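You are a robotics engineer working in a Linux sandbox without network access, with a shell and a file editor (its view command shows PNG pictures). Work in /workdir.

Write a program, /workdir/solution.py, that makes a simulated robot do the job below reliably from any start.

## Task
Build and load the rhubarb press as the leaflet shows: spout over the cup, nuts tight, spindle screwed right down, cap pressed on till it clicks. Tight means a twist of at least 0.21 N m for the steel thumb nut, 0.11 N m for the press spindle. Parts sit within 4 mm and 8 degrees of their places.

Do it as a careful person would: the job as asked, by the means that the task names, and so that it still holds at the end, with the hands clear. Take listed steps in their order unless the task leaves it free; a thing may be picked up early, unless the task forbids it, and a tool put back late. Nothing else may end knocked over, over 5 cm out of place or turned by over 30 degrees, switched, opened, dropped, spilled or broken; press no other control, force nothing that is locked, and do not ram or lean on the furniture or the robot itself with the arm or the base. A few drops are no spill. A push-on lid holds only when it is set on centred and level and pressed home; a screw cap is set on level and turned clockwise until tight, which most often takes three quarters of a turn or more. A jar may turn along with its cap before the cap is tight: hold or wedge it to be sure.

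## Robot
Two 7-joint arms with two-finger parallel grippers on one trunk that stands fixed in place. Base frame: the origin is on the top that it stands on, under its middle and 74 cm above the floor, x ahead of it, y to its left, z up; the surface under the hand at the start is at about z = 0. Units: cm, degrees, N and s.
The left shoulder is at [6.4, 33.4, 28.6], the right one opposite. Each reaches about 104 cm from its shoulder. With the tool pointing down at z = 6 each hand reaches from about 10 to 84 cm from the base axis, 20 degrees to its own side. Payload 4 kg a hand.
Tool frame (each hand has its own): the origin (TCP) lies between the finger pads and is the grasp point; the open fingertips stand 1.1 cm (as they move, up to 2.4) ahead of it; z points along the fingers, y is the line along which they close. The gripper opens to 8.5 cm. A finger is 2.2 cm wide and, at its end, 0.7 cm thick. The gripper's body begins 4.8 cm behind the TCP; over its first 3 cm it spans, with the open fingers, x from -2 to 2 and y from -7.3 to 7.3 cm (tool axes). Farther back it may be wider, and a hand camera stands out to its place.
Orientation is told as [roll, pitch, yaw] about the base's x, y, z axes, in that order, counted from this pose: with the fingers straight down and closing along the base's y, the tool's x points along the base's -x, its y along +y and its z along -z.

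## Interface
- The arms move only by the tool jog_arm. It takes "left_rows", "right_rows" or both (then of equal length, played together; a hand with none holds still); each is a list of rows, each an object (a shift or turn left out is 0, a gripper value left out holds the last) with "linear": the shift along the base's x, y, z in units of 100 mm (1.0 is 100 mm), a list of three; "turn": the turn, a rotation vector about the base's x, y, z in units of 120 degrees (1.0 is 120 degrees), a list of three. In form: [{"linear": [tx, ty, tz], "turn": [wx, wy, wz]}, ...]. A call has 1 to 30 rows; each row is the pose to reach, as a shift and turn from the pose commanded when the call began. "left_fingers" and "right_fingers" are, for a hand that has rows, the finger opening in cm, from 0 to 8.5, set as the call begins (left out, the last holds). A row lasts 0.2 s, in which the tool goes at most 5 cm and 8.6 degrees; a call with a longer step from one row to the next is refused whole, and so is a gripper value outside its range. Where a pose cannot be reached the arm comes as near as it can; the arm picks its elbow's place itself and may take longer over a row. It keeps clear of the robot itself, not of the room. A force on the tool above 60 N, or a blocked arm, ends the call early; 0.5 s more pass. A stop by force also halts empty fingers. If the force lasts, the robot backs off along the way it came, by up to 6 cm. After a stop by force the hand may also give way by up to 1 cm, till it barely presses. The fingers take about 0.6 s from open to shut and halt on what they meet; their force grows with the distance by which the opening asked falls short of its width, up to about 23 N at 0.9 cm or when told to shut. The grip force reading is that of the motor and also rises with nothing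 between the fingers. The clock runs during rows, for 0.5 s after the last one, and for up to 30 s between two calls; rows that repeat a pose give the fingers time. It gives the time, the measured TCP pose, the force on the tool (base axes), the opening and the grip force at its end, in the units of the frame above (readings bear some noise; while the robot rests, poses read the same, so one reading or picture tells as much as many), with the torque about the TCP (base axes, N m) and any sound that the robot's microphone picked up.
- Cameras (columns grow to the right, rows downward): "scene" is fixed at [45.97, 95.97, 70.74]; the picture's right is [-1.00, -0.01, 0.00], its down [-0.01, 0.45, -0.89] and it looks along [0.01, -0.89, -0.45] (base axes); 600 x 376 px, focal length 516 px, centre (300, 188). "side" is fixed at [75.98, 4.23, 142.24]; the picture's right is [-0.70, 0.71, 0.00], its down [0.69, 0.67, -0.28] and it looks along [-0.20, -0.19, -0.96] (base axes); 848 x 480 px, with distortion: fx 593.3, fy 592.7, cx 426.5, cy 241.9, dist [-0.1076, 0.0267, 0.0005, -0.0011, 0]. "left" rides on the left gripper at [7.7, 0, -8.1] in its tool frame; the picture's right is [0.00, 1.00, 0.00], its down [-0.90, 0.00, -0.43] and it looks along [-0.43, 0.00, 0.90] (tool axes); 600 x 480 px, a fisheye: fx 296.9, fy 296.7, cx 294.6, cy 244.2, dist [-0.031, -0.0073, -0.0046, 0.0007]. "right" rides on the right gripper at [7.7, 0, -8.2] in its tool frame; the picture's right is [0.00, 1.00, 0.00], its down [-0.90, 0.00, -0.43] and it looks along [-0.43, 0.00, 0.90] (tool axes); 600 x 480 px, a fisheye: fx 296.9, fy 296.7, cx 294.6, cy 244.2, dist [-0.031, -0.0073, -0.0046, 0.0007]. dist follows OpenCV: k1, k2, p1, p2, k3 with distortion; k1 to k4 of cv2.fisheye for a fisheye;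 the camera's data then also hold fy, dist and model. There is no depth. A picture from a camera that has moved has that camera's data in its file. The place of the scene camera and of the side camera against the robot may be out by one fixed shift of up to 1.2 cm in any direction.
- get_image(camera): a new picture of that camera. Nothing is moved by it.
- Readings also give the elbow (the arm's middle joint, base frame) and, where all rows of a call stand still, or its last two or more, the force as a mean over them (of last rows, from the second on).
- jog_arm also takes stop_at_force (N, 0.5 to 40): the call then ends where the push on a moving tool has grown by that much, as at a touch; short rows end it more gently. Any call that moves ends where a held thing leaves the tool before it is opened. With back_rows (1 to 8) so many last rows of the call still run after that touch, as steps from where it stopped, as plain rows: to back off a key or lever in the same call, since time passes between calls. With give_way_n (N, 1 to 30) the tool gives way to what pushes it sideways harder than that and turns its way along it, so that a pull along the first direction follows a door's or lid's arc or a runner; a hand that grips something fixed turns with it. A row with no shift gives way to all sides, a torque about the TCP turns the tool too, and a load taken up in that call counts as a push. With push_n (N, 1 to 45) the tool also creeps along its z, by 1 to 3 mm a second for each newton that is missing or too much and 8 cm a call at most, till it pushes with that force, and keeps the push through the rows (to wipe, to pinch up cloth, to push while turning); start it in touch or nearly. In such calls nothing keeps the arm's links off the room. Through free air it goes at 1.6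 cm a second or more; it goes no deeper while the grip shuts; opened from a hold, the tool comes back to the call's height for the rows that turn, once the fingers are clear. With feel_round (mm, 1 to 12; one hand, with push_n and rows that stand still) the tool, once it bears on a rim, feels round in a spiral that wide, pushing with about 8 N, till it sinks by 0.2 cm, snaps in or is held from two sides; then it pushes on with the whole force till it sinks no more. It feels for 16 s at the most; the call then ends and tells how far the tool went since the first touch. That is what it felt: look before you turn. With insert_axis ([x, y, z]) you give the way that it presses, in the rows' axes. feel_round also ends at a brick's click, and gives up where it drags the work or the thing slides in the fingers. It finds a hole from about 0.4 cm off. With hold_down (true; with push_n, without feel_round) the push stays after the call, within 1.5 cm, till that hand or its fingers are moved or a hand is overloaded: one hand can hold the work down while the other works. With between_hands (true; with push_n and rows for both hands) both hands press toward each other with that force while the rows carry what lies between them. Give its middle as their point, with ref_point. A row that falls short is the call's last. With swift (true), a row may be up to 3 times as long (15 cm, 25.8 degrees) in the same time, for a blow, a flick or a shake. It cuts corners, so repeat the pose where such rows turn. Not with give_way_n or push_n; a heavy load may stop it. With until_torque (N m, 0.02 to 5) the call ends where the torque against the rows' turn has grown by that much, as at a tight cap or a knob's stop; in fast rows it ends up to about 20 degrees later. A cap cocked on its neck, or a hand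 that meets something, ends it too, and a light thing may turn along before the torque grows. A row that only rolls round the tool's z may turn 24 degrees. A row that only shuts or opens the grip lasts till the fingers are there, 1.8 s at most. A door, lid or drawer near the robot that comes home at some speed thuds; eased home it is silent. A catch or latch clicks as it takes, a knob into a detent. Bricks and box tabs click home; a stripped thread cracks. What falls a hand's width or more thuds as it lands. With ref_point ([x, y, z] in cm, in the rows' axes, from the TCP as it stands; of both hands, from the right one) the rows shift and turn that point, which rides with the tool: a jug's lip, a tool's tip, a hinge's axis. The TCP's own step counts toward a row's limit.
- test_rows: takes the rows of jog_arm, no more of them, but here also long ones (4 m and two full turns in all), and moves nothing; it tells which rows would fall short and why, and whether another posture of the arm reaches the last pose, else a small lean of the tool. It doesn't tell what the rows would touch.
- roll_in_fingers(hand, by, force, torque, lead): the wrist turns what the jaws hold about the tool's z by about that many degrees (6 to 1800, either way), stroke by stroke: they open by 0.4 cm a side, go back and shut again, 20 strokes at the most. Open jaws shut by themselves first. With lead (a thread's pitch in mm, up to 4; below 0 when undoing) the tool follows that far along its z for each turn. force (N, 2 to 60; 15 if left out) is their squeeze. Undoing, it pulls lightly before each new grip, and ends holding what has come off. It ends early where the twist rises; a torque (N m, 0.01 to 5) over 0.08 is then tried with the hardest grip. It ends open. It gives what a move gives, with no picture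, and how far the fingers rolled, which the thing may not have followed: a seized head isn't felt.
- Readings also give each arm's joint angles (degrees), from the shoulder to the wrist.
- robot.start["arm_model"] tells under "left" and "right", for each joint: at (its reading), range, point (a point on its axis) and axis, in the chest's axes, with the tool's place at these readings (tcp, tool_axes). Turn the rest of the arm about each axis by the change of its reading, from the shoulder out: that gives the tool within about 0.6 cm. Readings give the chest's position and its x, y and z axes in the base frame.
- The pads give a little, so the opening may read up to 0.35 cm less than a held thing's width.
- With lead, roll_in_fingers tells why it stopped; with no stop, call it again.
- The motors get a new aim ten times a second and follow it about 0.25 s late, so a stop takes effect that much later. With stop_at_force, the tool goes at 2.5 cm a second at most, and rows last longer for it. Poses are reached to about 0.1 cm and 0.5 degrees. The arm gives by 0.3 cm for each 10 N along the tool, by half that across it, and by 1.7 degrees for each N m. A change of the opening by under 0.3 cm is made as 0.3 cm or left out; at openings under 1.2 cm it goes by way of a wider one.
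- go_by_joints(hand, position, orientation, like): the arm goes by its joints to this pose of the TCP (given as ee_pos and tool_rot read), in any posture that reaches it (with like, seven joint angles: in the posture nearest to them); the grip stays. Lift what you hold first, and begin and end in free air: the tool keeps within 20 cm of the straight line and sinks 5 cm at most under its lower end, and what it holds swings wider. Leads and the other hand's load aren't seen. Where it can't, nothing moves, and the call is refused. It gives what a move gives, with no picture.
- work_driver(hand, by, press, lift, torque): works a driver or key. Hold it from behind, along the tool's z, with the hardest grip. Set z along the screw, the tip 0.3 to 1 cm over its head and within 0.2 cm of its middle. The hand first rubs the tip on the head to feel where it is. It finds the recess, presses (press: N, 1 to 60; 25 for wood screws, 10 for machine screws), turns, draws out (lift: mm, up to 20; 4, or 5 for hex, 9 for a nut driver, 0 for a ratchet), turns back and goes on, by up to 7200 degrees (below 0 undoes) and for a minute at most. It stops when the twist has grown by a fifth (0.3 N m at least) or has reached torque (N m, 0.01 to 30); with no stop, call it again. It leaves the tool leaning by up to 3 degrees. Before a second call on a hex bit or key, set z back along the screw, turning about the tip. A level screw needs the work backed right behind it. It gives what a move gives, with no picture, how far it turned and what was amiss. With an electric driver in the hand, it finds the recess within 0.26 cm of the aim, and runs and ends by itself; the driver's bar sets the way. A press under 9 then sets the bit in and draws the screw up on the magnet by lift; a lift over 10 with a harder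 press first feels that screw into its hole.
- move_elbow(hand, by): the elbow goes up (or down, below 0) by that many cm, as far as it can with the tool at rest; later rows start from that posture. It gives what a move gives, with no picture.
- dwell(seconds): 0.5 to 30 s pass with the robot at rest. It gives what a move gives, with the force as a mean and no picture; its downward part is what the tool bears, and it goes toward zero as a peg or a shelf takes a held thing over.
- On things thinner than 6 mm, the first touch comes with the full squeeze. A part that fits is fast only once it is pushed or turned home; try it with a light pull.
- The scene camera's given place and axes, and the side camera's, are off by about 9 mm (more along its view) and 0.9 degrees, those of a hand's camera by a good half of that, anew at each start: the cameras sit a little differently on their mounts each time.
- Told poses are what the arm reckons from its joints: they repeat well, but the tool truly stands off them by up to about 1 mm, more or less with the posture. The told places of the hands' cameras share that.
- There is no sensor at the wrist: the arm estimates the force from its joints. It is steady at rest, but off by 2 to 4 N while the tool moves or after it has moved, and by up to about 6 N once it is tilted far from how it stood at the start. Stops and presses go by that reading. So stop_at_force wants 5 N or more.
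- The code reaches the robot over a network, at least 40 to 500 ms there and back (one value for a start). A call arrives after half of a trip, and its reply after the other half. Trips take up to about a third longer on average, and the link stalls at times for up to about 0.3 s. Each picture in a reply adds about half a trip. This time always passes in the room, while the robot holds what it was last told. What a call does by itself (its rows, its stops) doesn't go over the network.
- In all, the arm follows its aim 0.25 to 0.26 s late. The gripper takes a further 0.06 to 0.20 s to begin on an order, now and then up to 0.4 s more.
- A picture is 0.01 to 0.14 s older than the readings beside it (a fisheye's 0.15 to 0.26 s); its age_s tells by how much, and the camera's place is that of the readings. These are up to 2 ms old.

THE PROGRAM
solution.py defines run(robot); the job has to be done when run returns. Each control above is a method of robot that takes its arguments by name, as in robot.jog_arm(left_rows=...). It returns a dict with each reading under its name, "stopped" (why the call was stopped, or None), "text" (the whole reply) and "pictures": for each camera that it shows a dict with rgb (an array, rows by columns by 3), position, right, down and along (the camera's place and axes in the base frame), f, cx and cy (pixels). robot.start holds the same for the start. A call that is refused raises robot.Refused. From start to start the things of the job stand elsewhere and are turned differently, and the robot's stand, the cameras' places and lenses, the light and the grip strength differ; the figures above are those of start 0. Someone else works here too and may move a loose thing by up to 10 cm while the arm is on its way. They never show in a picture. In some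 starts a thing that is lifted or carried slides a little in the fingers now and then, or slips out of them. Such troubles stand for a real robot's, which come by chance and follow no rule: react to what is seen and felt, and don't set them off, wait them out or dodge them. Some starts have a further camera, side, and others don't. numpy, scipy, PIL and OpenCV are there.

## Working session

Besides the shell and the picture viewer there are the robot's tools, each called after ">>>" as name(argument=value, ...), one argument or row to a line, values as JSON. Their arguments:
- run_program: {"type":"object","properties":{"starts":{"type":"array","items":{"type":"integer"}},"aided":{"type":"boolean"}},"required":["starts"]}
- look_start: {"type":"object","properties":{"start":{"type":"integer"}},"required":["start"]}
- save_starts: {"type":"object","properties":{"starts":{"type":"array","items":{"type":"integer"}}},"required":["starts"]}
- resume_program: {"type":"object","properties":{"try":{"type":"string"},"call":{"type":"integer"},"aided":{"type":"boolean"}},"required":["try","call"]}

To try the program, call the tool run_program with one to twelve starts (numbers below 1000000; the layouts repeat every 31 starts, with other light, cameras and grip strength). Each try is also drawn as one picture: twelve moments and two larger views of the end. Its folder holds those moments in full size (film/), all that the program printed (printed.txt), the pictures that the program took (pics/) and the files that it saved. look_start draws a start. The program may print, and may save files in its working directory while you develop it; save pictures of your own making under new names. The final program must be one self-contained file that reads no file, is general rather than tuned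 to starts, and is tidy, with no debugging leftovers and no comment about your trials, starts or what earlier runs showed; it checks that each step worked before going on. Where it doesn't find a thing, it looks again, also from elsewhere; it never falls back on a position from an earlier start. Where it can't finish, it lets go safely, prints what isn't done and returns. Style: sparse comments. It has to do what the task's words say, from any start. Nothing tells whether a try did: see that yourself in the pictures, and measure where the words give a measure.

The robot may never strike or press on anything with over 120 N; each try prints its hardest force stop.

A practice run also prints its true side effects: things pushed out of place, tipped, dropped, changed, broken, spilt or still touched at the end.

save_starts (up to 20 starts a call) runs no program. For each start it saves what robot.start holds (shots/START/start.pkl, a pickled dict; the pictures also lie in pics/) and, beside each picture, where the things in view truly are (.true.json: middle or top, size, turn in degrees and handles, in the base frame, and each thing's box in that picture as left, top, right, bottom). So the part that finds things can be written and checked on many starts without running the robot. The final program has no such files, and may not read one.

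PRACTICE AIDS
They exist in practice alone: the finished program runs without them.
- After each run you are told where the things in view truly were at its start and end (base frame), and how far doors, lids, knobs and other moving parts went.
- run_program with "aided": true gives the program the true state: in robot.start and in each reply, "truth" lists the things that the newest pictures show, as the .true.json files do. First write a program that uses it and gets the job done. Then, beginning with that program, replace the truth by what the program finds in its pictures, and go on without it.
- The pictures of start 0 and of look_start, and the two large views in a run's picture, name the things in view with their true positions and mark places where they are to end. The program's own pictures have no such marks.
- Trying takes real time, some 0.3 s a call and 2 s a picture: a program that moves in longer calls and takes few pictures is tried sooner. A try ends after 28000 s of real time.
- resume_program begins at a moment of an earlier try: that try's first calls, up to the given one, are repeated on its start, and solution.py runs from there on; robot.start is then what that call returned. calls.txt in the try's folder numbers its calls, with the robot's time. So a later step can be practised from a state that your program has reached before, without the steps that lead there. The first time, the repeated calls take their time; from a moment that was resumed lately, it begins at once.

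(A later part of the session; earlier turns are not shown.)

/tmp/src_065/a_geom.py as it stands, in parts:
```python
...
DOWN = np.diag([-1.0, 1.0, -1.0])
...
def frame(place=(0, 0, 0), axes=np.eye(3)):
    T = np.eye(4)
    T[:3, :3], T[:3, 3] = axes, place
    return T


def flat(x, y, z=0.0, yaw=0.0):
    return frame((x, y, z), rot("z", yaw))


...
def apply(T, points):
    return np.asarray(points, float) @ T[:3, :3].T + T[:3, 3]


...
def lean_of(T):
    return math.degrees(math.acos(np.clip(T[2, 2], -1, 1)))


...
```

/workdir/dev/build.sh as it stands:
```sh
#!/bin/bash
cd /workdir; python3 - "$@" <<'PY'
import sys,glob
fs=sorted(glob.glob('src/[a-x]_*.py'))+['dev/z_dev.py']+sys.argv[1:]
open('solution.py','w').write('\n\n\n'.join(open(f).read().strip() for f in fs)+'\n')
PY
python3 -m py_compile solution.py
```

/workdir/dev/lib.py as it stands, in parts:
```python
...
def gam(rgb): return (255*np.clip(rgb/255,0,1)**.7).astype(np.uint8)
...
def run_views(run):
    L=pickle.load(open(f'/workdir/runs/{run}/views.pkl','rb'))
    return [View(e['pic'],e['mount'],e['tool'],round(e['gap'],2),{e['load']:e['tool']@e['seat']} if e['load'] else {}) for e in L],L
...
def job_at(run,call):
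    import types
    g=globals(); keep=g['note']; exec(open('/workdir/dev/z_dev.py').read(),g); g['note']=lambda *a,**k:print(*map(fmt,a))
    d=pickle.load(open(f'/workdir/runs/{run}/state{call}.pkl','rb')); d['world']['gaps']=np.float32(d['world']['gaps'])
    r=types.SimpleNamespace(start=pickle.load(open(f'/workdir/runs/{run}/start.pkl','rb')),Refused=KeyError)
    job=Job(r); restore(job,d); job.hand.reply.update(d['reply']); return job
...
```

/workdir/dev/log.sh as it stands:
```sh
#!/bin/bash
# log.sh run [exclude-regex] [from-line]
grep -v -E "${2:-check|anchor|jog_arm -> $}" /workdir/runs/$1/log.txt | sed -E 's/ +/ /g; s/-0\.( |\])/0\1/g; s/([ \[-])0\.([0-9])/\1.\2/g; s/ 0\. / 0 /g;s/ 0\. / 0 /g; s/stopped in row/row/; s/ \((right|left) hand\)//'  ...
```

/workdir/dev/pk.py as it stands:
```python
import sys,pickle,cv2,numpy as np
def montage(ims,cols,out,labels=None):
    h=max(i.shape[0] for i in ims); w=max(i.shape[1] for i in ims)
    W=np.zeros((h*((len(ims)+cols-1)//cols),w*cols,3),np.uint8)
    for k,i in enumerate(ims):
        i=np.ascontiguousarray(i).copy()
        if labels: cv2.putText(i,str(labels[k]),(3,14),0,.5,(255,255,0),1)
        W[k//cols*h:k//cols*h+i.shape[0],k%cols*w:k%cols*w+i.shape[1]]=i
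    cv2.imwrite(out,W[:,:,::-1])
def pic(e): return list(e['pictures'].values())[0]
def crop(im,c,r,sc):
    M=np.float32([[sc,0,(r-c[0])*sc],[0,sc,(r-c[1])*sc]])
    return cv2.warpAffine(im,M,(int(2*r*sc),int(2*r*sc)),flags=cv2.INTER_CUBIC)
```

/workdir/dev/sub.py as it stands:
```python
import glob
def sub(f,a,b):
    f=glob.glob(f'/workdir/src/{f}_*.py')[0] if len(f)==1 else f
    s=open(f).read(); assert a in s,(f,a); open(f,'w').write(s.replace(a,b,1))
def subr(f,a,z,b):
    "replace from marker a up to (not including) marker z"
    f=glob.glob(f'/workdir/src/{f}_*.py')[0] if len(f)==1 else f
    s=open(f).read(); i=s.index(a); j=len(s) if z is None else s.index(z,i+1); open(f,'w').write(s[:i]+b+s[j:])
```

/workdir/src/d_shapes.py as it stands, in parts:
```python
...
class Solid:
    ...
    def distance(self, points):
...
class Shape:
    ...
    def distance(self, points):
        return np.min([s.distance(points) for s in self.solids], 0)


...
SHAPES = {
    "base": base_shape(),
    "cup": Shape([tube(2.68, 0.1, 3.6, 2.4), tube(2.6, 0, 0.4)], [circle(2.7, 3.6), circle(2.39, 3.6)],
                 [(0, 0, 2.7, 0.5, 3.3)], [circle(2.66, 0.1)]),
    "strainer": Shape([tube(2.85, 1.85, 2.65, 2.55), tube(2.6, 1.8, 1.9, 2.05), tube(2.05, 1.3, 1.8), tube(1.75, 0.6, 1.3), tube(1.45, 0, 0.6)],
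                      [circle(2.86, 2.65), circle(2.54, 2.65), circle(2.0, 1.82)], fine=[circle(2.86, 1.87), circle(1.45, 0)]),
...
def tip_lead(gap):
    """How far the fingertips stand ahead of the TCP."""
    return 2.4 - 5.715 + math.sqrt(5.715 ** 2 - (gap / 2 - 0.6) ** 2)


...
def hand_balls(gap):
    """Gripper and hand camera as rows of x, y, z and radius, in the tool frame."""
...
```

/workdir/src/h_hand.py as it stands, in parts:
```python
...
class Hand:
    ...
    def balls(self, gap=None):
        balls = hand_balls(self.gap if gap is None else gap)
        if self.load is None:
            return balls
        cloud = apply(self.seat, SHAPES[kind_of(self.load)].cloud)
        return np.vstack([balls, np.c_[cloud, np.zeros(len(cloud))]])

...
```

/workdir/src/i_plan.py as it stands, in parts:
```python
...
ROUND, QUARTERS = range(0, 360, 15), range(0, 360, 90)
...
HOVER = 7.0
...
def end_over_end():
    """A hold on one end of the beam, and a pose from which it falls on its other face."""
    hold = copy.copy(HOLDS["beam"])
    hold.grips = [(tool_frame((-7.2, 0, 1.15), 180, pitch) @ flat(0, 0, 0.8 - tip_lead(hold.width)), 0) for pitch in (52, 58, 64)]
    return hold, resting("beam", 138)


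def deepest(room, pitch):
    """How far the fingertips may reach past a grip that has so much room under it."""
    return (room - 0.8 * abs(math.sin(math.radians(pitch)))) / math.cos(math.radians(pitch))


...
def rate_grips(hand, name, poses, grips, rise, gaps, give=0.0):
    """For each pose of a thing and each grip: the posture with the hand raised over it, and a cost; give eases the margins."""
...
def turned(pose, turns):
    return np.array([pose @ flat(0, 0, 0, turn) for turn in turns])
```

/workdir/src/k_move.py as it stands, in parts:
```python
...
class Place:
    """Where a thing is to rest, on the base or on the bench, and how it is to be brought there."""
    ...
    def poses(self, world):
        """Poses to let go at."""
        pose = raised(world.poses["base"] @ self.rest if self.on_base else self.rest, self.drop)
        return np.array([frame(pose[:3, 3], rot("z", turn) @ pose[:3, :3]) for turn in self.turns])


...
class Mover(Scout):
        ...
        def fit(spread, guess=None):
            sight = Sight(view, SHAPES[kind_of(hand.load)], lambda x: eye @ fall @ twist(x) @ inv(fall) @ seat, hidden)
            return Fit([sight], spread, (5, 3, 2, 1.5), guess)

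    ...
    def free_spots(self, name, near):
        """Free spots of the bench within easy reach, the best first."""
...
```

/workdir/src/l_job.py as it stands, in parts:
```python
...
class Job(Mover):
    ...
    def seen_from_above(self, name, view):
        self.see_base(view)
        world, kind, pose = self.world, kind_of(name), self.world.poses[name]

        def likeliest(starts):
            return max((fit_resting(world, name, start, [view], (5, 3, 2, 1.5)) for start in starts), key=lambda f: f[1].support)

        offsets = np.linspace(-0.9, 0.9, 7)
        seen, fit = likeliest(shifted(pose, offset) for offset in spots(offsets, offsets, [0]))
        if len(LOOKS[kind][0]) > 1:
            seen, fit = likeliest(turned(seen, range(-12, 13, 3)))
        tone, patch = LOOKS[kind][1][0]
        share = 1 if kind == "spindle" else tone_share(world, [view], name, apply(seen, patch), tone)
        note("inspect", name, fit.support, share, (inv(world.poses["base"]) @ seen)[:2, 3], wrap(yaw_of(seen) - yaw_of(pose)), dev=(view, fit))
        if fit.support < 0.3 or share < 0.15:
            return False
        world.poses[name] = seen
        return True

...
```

```bash
cd /workdir; for k in cup strainer pan basket bag1 disc plate beam; do echo $k $(grep -h "inspect $k" runs/0[4-6]*/log.txt | awk '{print $4}' | sort -n | awk '{a[NR]=$1} END{print NR, a[1],a[2],a[3],a[4],a[5],a[int(NR/2)]}'); done; cat > dev/flip.py <<'E'
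import sys; sys.path.insert(0,'/workdir/dev')
from lib import *
run=sys.argv[1]; c=[int(l[1:].split('|')[0]) for l in open(f'/workdir/runs/{run}/log.txt') if 'MARK survey' in l][0]
job=job_at(run,c); W,h=job.world,job.hand
hold,rest=end_over_end(); grips=np.array([g for g,_ in hold.grips]); balls=np.vstack([hand_balls(g) for g in (hold.width,hold.wide)]); body=balls[balls[:,3]>.5]
print('own',[round((SHAPES['beam'].distance(apply(g,body[:,:3]))-body[:,3]).min(),2) for g in grips])
print('low pick',[round((apply(g,balls[:,:3])[:,2]-balls[:,3]).min(),2) for g in grips])
print('low put',[round((apply(rest@g,balls[:,:3])[:,2]-balls[:,3]).min(),2) for g in grips],[round(lean_of(rest@g@frame(axes=DOWN))) for g in grips])
print('pick',rate_grips(h,'beam',turned(W.poses['beam'],[0,180]),grips,HOVER,(hold.width,hold.wide))[1])
for spot in itertools.islice(job.free_spots('beam',W.poses['beam'][:3,3]),8):
    st=Place(flat(*spot)@rest,ROUND,on_base=False)
    print(spot,rate_grips(h,'beam',st.poses(W),grips,HOVER,(hold.width,hold.parting))[1].min(0), rate_grips(h,'beam',turned(flat(*spot),ROUND),grips,HOVER,(hold.width,hold.parting))[1].min(0))
E
python3 dev/flip.py 070_start1; python3 dev/flip.py 070_start23 | tail -10
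```

```text
cup 50 0.76 0.77 0.77 0.78 0.78 0.85
strainer 51 0.87 0.87 0.89 0.89 0.90 0.93
pan 51 0.87 0.88 0.89 0.89 0.89 0.92
basket 52 0.41 0.42 0.69 0.71 0.72 0.78
bag1 53 0.52 0.53 0.56 0.56 0.56 0.64
disc 54 0.59 0.60 0.61 0.62 0.62 0.67
plate 57 0.47 0.48 0.48 0.50 0.50 0.55
beam 51 0.66 0.68 0.68 0.68 0.69 0.72
own [np.float64(0.51), np.float64(0.47), np.float64(0.51)]
low pick [np.float64(-0.04), np.float64(-0.05), np.float64(-0.05)]
low put [np.float64(2.37), np.float64(3.55), np.float64(4.8)] [86, 80, 74]
pick [[inf inf inf]
 [inf inf inf]]
[ 51.64 -80.23   0.  ] [inf  0.  0.] [inf inf inf]
[30.64  3.77  0.  ] [0. 0. 0.] [inf inf inf]
[ 45.64 -86.23   0.  ] [0. 0. 0.] [inf inf inf]
[18.64 15.77  0.  ] [0. 0. 0.] [inf inf inf]
[ 60.64 -80.23   0.  ] [15.  0.  0.] [inf inf inf]
[-5.36 18.77  0.  ] [0. 0. 0.] [inf inf inf]
[ 54.64 -89.23   0.  ] [0. 0. 0.] [inf inf inf]
[ 27.64 -26.23   0.  ] [0. 0. 0.] [inf inf inf]
pick [[inf inf inf]
 [inf inf inf]]
[29.92 -2.36  0.  ] [0. 0. 0.] [inf inf inf]
[26.92  6.64  0.  ] [0. 0. 0.] [inf inf inf]
[20.92  0.64  0.  ] [0. 0. 0.] [inf inf inf]
[23.92 -8.36  0.  ] [0. 0. 0.] [inf inf inf]
[  2.92 -98.36   0.  ] [0. 0. 0.] [inf inf inf]
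[ 17.92 -14.36   0.  ] [0. 0. 0.] [inf inf inf]
[ -6.08 -98.36   0.  ] [0. 0. 0.] [inf inf inf]
[   8.92 -104.36    0.  ] [10.32  0.    0.  ] [inf inf inf]
```

```bash
cd /workdir; python3 - <<'E'
import sys; sys.path.insert(0,'dev')
from sub import *
sub('i','''flat(0, 0, 0.8 - tip_lead(hold.width)), 0) for pitch in (52, 58, 64)]''','''flat(0, 0, deepest(1, pitch) - tip_lead(hold.width)), 0) for pitch in (52, 58, 64)]''')
sub('l','''        if fit.support < 0.3 or share < 0.15:''','''        if fit.support < (0.45 if name == "beam" else 0.3) or share < 0.15:  # the beam is as red as the base beneath it''')
E
for r in 070_start1 070_start14 070_start23; do python3 dev/flip.py $r | cut -c1-100 | head -9; done; dev/build.sh dev/bars.py
```

```text
own [np.float64(0.67), np.float64(0.62), np.float64(0.62)]
low pick [np.float64(0.08), np.float64(0.05), np.float64(0.02)]
low put [np.float64(2.38), np.float64(3.59), np.float64(4.85)] [86, 80, 74]
pick [[inf inf  0.]
 [inf inf inf]]
[ 51.64 -80.23   0.  ] [inf  0.  0.] [ 0.   13.01   inf]
[30.64  3.77  0.  ] [0. 0. 0.] [0. 0. 0.]
[ 45.64 -86.23   0.  ] [0. 0. 0.] [0. 0. 0.]
[18.64 15.77  0.  ] [0. 0. 0.] [0. 0. 0.]
own [np.float64(0.67), np.float64(0.62), np.float64(0.62)]
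low pick [np.float64(0.08), np.float64(0.05), np.float64(0.02)]
low put [np.float64(2.38), np.float64(3.59), np.float64(4.85)] [86, 80, 74]
pick [[15.   15.41   inf]
 [  inf   inf   inf]]
[ 34.68 -14.34   0.  ] [  inf 20.03 15.  ] [0. 0. 0.]
[ 25.68 -17.34   0.  ] [ inf  inf 7.35] [0. 0. 0.]
[ 16.68 -14.34   0.  ] [0. 0. 0.] [0. 0. 0.]
[ 43.68 -14.34   0.  ] [17.62 15.   15.  ] [0. 0. 0.]
own [np.float64(0.67), np.float64(0.62), np.float64(0.62)]
low pick [np.float64(0.08), np.float64(0.05), np.float64(0.02)]
low put [np.float64(2.38), np.float64(3.59), np.float64(4.85)] [86, 80, 74]
pick [[  inf   inf   inf]
 [10.58   inf   inf]]
[29.92 -2.36  0.  ] [0. 0. 0.] [0. 0. 0.]
[26.92  6.64  0.  ] [0. 0. 0.] [0. 0. 0.]
[20.92  0.64  0.  ] [0. 0. 0.] [0. 0. 0.]
[23.92 -8.36  0.  ] [0. 0. 0.] [6.23 7.18 7.7 ]
```

>>> run_program(
  starts=[1,14,23],
  aided=true,
)

```text
start 1: the program ran to its end; ended at 555 s after 211 calls; force stops 0; side effects: none; picture: runs/071_start1/film.png
truly, at the start (base frame, cm): press base middle [54.1, -35.7, 9.2], turned 135.0 degrees; juice cup middle [61.4, -17.8, 1.8], turned 128.0 degrees; juice strainer middle [44.7, -11.0, 1.3], turned 29.0 degrees; juice pan middle [79.0, -42.1, 1.1], turned 143.0 degrees; press basket middle [95.1, -50.0, 2.9], turned -171.0 degrees; rhubarb pulp bag middle [67.3, -50.3, 0.9], turned 17.0 degrees; drain disc middle [61.5, -61.3, 0.5], turned -111.0 degrees; rhubarb pulp bag middle [48.7, -55.7, 0.9], turned 89.0 degrees; press plate middle [66.9, -27.7, 1.4], turned -136.0 degrees; press beam middle [19.1, -5.8, 0.9], turned 106.0 degrees; press handle middle [38.3, -38.9, 0.7], turned -59.0 degrees; steel thumb nut middle [48.8, -20.6, 0.8], turned -98.0 degrees; steel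 thumb nut middle [41.6, -21.4, 0.8], turned 117.0 degrees; press spindle middle [54.7, -13.2, 1.4], turned 67.0 degrees; spindle cap middle [39.1, -6.7, 0.9], turned -85.0 degrees; rhubarb press leaflet middle [24.5, -55.1, 13.3], turned 134.0 degrees
truly, at the end (base frame, cm): press base middle [54.1, -35.7, 9.2], turned 135.0 degrees; juice cup middle [61.4, -17.8, 1.8], turned 128.0 degrees; juice strainer middle [44.7, -11.0, 1.3], turned 29.0 degrees; juice pan middle [79.0, -42.1, 1.1], turned 143.0 degrees; press basket middle [95.1, -50.0, 2.9], turned -171.0 degrees; rhubarb pulp bag middle [67.3, -50.3, 0.9], turned 17.0 degrees; drain disc middle [61.5, -61.3, 0.5], turned -111.0 degrees; rhubarb pulp bag middle [48.7, -55.7, 0.9], turned 89.0 degrees; press plate middle [66.9, -27.7, 1.4], turned -136.0 degrees; press beam middle [50.6, -78.2, 0.9], turned -75.0 degrees; press handle middle [27.6, 6.9, 0.7], turned 180.0 degrees; steel thumb nut middle [48.8, -20.6, 0.8], turned -98.0 degrees; steel thumb nut middle [41.6, -21.4, 0.8], turned 117.0 degrees; press spindle middle [54.7, -13.2, 1.4], turned 67.0 degrees; spindle cap middle [39.1, -6.7, 0.9], turned -85.0 degrees
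handle: the fingers got no proper hold of the handle
handle: not where they were: handle

start 14: the program ran to its end; ended at 333 s after 120 calls; force stops 0; side effects: pr beam is still touched; picture: runs/071_start14/film.png
truly, at the start (base frame, cm): press base middle [41.0, 46.3, 9.2], turned -48.0 degrees; juice cup middle [16.4, 40.0, 1.8], turned 34.0 degrees; juice strainer middle [25.7, 54.6, 1.3], turned -90.0 degrees; juice pan middle [49.0, 65.4, 1.1], turned -143.0 degrees; press basket middle [55.7, 79.2, 2.9], turned -94.0 degrees; rhubarb pulp bag middle [81.1, 58.8, 0.9], turned 171.0 degrees; drain disc middle [66.6, 73.4, 0.5], turned 156.0 degrees; rhubarb pulp bag middle [58.0, 52.1, 0.9], turned 111.0 degrees; press plate middle [69.9, 49.7, 1.4], turned -48.0 degrees; press beam middle [24.8, 8.8, 0.9], turned -60.0 degrees; press handle middle [23.0, 22.6, 0.7], turned -42.0 degrees; steel thumb nut middle [31.5, 26.6, 0.8], turned 85.0 degrees; steel thumb nut middle [47.3, 28.6, 0.8], turned -33.0 degrees; press spindle middle [25.8, 38.6, 4.2], turned -136.0 degrees; spindle cap middle [22.5, 34.1, 0.9], turned -80.0 degrees; rhubarb press leaflet middle [62.7, 16.0, 13.3], turned -148.0 degrees
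truly, at the end (base frame, cm): press base middle [41.0, 46.3, 9.2], turned -48.0 degrees; juice cup middle [16.4, 40.0, 1.8], turned 34.0 degrees; juice strainer middle [25.7, 54.6, 1.3], turned -90.0 degrees; juice pan middle [49.0, 65.4, 1.1], turned -143.0 degrees; press basket middle [55.7, 79.2, 2.9], turned -94.0 degrees; rhubarb pulp bag middle [81.1, 58.8, 0.9], turned 171.0 degrees; drain disc middle [66.6, 73.4, 0.5], turned 156.0 degrees; rhubarb pulp bag middle [58.0, 52.1, 0.9], turned 111.0 degrees; press plate middle [69.9, 49.7, 1.4], turned -48.0 degrees; press beam middle [32.2, -4.7, 15.0], turned -150.0 degrees; press handle middle [23.0, 22.6, 0.7], turned -42.0 degrees; steel thumb nut middle [31.5, 26.6, 0.8], turned 85.0 degrees; steel thumb nut middle [47.3, 28.6, 0.8], turned -33.0 degrees; press spindle middle [25.8, 38.6, 4.2], turned -136.0 degrees; spindle cap middle [22.5, 34.1, 0.9], turned -80.0 degrees
beam: no way leads to the beam's place
beam: no way leads to the beam's place
beam: no way leads to the beam's place
beam: no way leads to the beam's place
EXC Trouble('the beam could not be fitted') persist:2366 < run:2501 < run:2478

start 23: the program ran to its end; ended at 510 s after 203 calls; force stops 0; side effects: none; picture: runs/071_start23/film.png
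truly, at the start (base frame, cm): press base middle [33.5, -62.1, 9.2], turned 94.0 degrees; juice cup middle [48.3, -59.3, 1.8], turned -92.0 degrees; juice strainer middle [50.4, -69.7, 1.3], turned -91.0 degrees; juice pan middle [45.7, -82.9, 1.1], turned 78.0 degrees; press basket middle [38.5, -97.3, 2.9], turned 1.0 degrees; rhubarb pulp bag middle [16.5, -64.1, 0.9], turned -66.0 degrees; drain disc middle [27.3, -85.8, 0.5], turned 107.0 degrees; rhubarb pulp bag middle [21.1, -94.7, 0.9], turned -160.0 degrees; press plate middle [16.9, -73.9, 1.4], turned -173.0 degrees; press beam middle [39.1, -21.3, 0.9], turned -130.0 degrees; press handle middle [21.6, -45.5, 0.7], turned -159.0 degrees; steel thumb nut middle [40.6, -45.3, 0.8], turned -11.0 degrees; steel thumb nut middle [33.7, -43.6, 0.8], turned 79.0 degrees; press spindle middle [24.0, -31.4, 1.4], turned 141.0 degrees; spindle cap middle [48.5, -34.7, 0.9], turned -81.0 degrees; rhubarb press leaflet middle [-0.5, -61.3, 13.3], turned 93.0 degrees
truly, at the end (base frame, cm): press base middle [33.5, -62.1, 9.2], turned 94.0 degrees; juice cup middle [48.3, -59.3, 1.8], turned -92.0 degrees; juice strainer middle [50.4, -69.7, 1.3], turned -91.0 degrees; juice pan middle [45.7, -82.9, 1.1], turned 78.0 degrees; press basket middle [38.5, -97.3, 2.9], turned 1.0 degrees; rhubarb pulp bag middle [16.5, -64.1, 0.9], turned -66.0 degrees; drain disc middle [27.3, -85.8, 0.5], turned 107.0 degrees; rhubarb pulp bag middle [21.1, -94.7, 0.9], turned -160.0 degrees; press plate middle [16.9, -73.9, 1.4], turned -173.0 degrees; press beam middle [31.1, -3.4, 0.9], turned 150.0 degrees; press handle middle [42.0, -26.3, 0.7], turned -180.0 degrees; steel thumb nut middle [40.6, -45.3, 0.8], turned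 -11.0 degrees; steel thumb nut middle [33.7, -43.6, 0.8], turned 79.0 degrees; press spindle middle [24.0, -31.4, 1.4], turned 141.0 degrees; spindle cap middle [48.5, -34.7, 0.9], turned -81.0 degrees
beam: the beam slipped out of the fingers
```

```bash
cd /workdir; for r in $(ls runs | tail -3); do echo == $r; dev/log.sh $r 'check|anchor|survey [0-9]|calibrated|search|jog_arm -> $|ways|gripped handle|seat handle|rests' | head -26; done
```

```text
== 071_start1
[38|p11] tip right beam [ 51.64 -80.25 0 ] 8.09 64.00
[45|p12] gripped beam 3.40 [ .3 -1.2 2.9]
[47|p13]#1 seat beam .79 [ .05 -.01 0 0 0 -.06]
[55|p14]#2 load beam .75 -.07 .76 False
[57|p14] jog_arm -> row 11: force
[57|p14] lowered -.01 [-1.7 -3.9 .7]
[73|p18] FLIPPED true [50.6, -78.2, .9] t180 err [-.02 .03 0 ] 180
[73|p18] MARK flipped 195 s
[99|p24] TOSSED true [25.7, -3.9, .7] t180 err [-.11 .09 .05] 180
[124|p30] TOSSED true [28.5, -2.9, 1.1] t90 err [-.06 .12 .02] 90
[124|p30] tip right handle [24.64 9.75 0 ] 7.34 .00
[132|p31] TROUBLE handle the fingers got no proper hold of the handle
[133|p31] tip right handle [24.64 9.75 0 ] .43 .00
[146|p35] TROUBLE handle not where they were: handle
[147|p35] tip right handle [24.64 9.75 0 ] 13.05 .00
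[161|p38]#6 load handle .70 -.05 .68 False
[163|p38] jog_arm -> row 11: force
[163|p38] lowered .01 [.3 .7 1. ]
[191|p45]#8 load handle .68 -.10 .77 False
[193|p45] jog_arm -> row 9: force
[193|p45] lowered .08 [-.7 1.3 .6]
[207|p49] RIGHTED true [27.6, 6.9, .7] t180 err [-.08 .15 .05] 180
== 071_start14
[38|p11] tip left beam [ 34.68 -14.34 0 ] 46.97 58.00
[45|p12] gripped beam 3.40 [-.8 -.4 5.4]
[47|p13]#1 seat beam .74 [0. .05 0 0 .02 .07]
[48|p13] TROUBLE beam no way leads to the beam's place
[49|p13] refused go_by_joints it found no way there; n [ 67. 67. 27. 56. -10. 118. -162.] [ 4. 19. -33. 102. -49. 81. 66.] [20. -4. 39.]
[55|p14]#2 load beam .27 -.36 .76 [-.22 -.04 -.03 0 4.01 .02]
[57|p14] jog_arm -> row 4: force
[57|p14] lowered .62 [ 1.7 -2.9 -2.7]
[72|p18] tip left beam [ 37.68 -14.34 0 ] 47.43 58.00
[81|p19] gripped beam 3.40 [ 1.7 -2.2 7. ]
[83|p20]#3 seat beam .81 [ .03 .02 .01 0 -.07 -.02]
[84|p20] TROUBLE beam no way leads to the beam's place
[85|p20] TROUBLE beam no way leads to the beam's place
[87|p20] refused go_by_joints it found no way there; n [-26. 20. -37. 108. -43. 82. 125.] [ 72. 42. -32. 86. 53. 108. -136.] [26. -4. 26.]
[88|p20] refused go_by_joints it found no way there; n [ 21. 30. -34. 97. 3. 94. 0.] [ 76. 43. -32. 85. 57. 109. -148.] [24. -6. 27.]
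[90|p20] refused go_by_joints it found no way there; n [ 78. 42. -28. 85. 55. 107. -146.] [ 78. 65. -32. 81. 64. 101. -161.] [ 24. -10. 9.]
[91|p20] refused go_by_joints it found no way there; n [ 80. 53. -27. 83. 58. 102. -153.] [ 78. 65. -32. 81. 64. 101. -161.] [ 24. -10. 9.]
[91|p20] refused go_by_joints it found no way there; n [ 80. 53. -27. 83. 58. 102. -153.] [ 78. 59. -31. 82. 62. 102. -157.] [24. -9. 14.]
[92|p20] refused go_by_joints it found no way there; n [ 80. 55. -27. 82. 59. 101. -154.] [ 78. 65. -32. 81. 64. 101. -161.] [ 24. -10. 9.]
[92|p20] refused go_by_joints it found no way there; n [ 80. 55. -27. 82. 59. 101. -154.] [ 78. 60. -31. 82. 62. 102. -158.] [24. -9. 13.]
[92|p20] refused go_by_joints it found no way there; n [ 80. 55. -27. 82. 59. 101. -154.] [ 78. 58. -31. 82. 61. 103. -157.] [25. -9. 15.]
[94|p20] refused go_by_joints it found no way there; n [ 78. 49. -29. 85. 57. 104. -152.] [ 78. 65. -32. 81. 64. 101. -161.] [ 24. -10. 9.]
[95|p20] refused go_by_joints it found no way there; n [ 80. 56. -26. 83. 58. 100. -155.] [ 78. 65. -32. 81. 64. 101. -161.] [ 24. -10. 9.]
[95|p20] refused go_by_joints it found no way there; n [ 80. 56. -26. 83. 58. 100. -155.] [ 78. 61. -31. 82. 62. 102. -159.] [24. -9. 12.]
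[95|p20] refused go_by_joints it found no way there; n [ 80. 56. -26. 83. 58. 100. -155.] [ 78. 59. -31. 82. 61. 102. -158.] [24. -9. 14.]
[95|p20] refused go_by_joints it found no way there; n [ 80. 56. -26. 83. 58. 100. -155.] [ 78. 58. -30. 83. 61. 102. -157.] [24. -9. 15.]
== 071_start23
[31|p9] tip right beam [29.92 -2.36 0 ] 15.90 52.00
[38|p10] gripped beam 3.40 [4.7 .3 1.2]
[40|p11]#1 seat beam .75 [-.03 .04 -.01 0 .14 .29]
[41|p11] jog_arm -> row 3: the held thing left the tool; the commanded pose is now the measured one
[41|p11] TROUBLE beam the beam slipped out of the fingers
[55|p15] tip right beam [29.92 -2.36 0 ] 25.37 52.00
[62|p16] gripped beam 3.40 [2.6 4.9 5.5]
[64|p17]#2 seat beam .76 [-.03 -.02 0 0 .06 .01]
[65|p17] refused go_by_joints it found no way there; n [ 39. 68. 10. 51. 7. 109. -160.] [ 11. 62. 0 78. -46. 115. -28.] [35. -6. 22.]
[70|p18]#3 load beam .71 -.06 .72 False
[72|p18] jog_arm -> row 11: force
[72|p18] lowered -.10 [7.1 3.8 1.3]
[89|p22] FLIPPED true [31.1, -3.4, .9] t180 err [-.02 .09 0 ] 180
[89|p22] MARK flipped 215 s
[115|p28] TOSSED true [44.7, -27.3, .7] t180 err [.06 .04 .05] 180
[127|p30] jog_arm -> heard: thud
[140|p34] TOSSED true [41.9, -20.3, 1.1] t90 err [.06 .08 .02] 90
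[140|p34] tip right handle [32.92 6.64 0 ] 3.09 .00
[153|p37]#7 load handle .51 -.06 .57 False
[155|p37] jog_arm -> row 11: force
[155|p37] lowered .01 [3.1 3.2 1.9]
[183|p44]#9 load handle .68 .01 .78 False
[185|p44] jog_arm -> row 8: force
[185|p44] lowered .00 [3.8 1. 1.6]
[199|p48] RIGHTED true [42.0, -26.3, .7] t0 err [-.01 .07 .05] 0
```

```bash
cd /workdir; dev/log.sh 071_start1 'anchor|jog_arm -> $' | sed -n '/TOSSED.*t90/,/RIGHTED/p' | head -24;  dev/log.sh 071_start23 | grep -E "gripped handle|seat handle"; python3 - <<'E'
import sys; sys.path.insert(0,'dev')
from lib import *
V,L=run_views('071_start1'); ims=[cv2.resize(gam(V[i].rgb),None,fx=.7,fy=.7) for i in (30,31,35,36)]
import glob
ims.append(cv2.resize(cv2.imread(sorted(glob.glob('runs/071_start14/film/*'))[-1])[:,:,::-1],(420,336)))
ims.append(cv2.resize(cv2.imread(sorted(glob.glob('runs/071_start14/film/*'))[5])[:,:,::-1],(420,336)))
montage(ims,3,'pics/m1.png')
E
```

```text
[124|p30] TOSSED true [28.5, -2.9, 1.1] t90 err [-.06 .12 .02] 90
[124|p30] tip right handle [24.64 9.75 0 ] 7.34 .00
[128|p31] check handle .76 [-.05 -.03]
[128|p31] check cap .71 [-.04 .02]
[131|p31] gripped handle .00 [ .3 1.4 -.6]
[132|p31] TROUBLE handle the fingers got no proper hold of the handle
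[133|p31] tip right handle [24.64 9.75 0 ] .43 .00
[137|p32] check handle .00 [ .13 -.09]
[137|p32] check cap .73 [-.01 .01]
[137|p32] search handle 1 False
[146|p35] rests handle .72 [-4, 56] free .78 67 91.90 .01 [ 29.88 -11.15 1.11]
[146|p35] TROUBLE handle not where they were: handle
[147|p35] tip right handle [24.64 9.75 0 ] 13.05 .00
[151|p36] check handle .70 [ 0 -.02]
[151|p36] check strainer .88 [.01 .04]
[151|p36] check holder .73 [0 -.01]
[151|p36] check nut2 .68 [-.02 -.06]
[151|p36] check cap .61 [-.02 .03]
[154|p36] gripped handle 1.29 [-.6 2.5 1. ]
[156|p37]#5 seat handle .68 [-.11 .02 0 0 0 .05]
[161|p38]#6 load handle .70 -.05 .68 False
[163|p38] jog_arm -> row 11: force
[163|p38] lowered .01 [.3 .7 1. ]
[169|p39] search handle 1 [ .11 -.92]
[96|p23] gripped handle 2.21 [.4 1.4 1. ]
[98|p24]#4 seat handle .78 [-.12 0 -.01 0 -.03 .18]
[122|p29] gripped handle 2.21 [1.2 1.2 .3]
[124|p30]#5 seat handle .62 [ 0 .01 0 0 0 .17]
[147|p35] gripped handle 1.29 [ 2.9 .6 -.4]
[149|p36]#6 seat handle .44 [ .06 .02 0 0 0 .21]
[177|p42] gripped handle 2.21 [1.5 .3 .7]
[179|p43]#8 seat handle .53 [-.12 .03 0 0 0 -.08]
```

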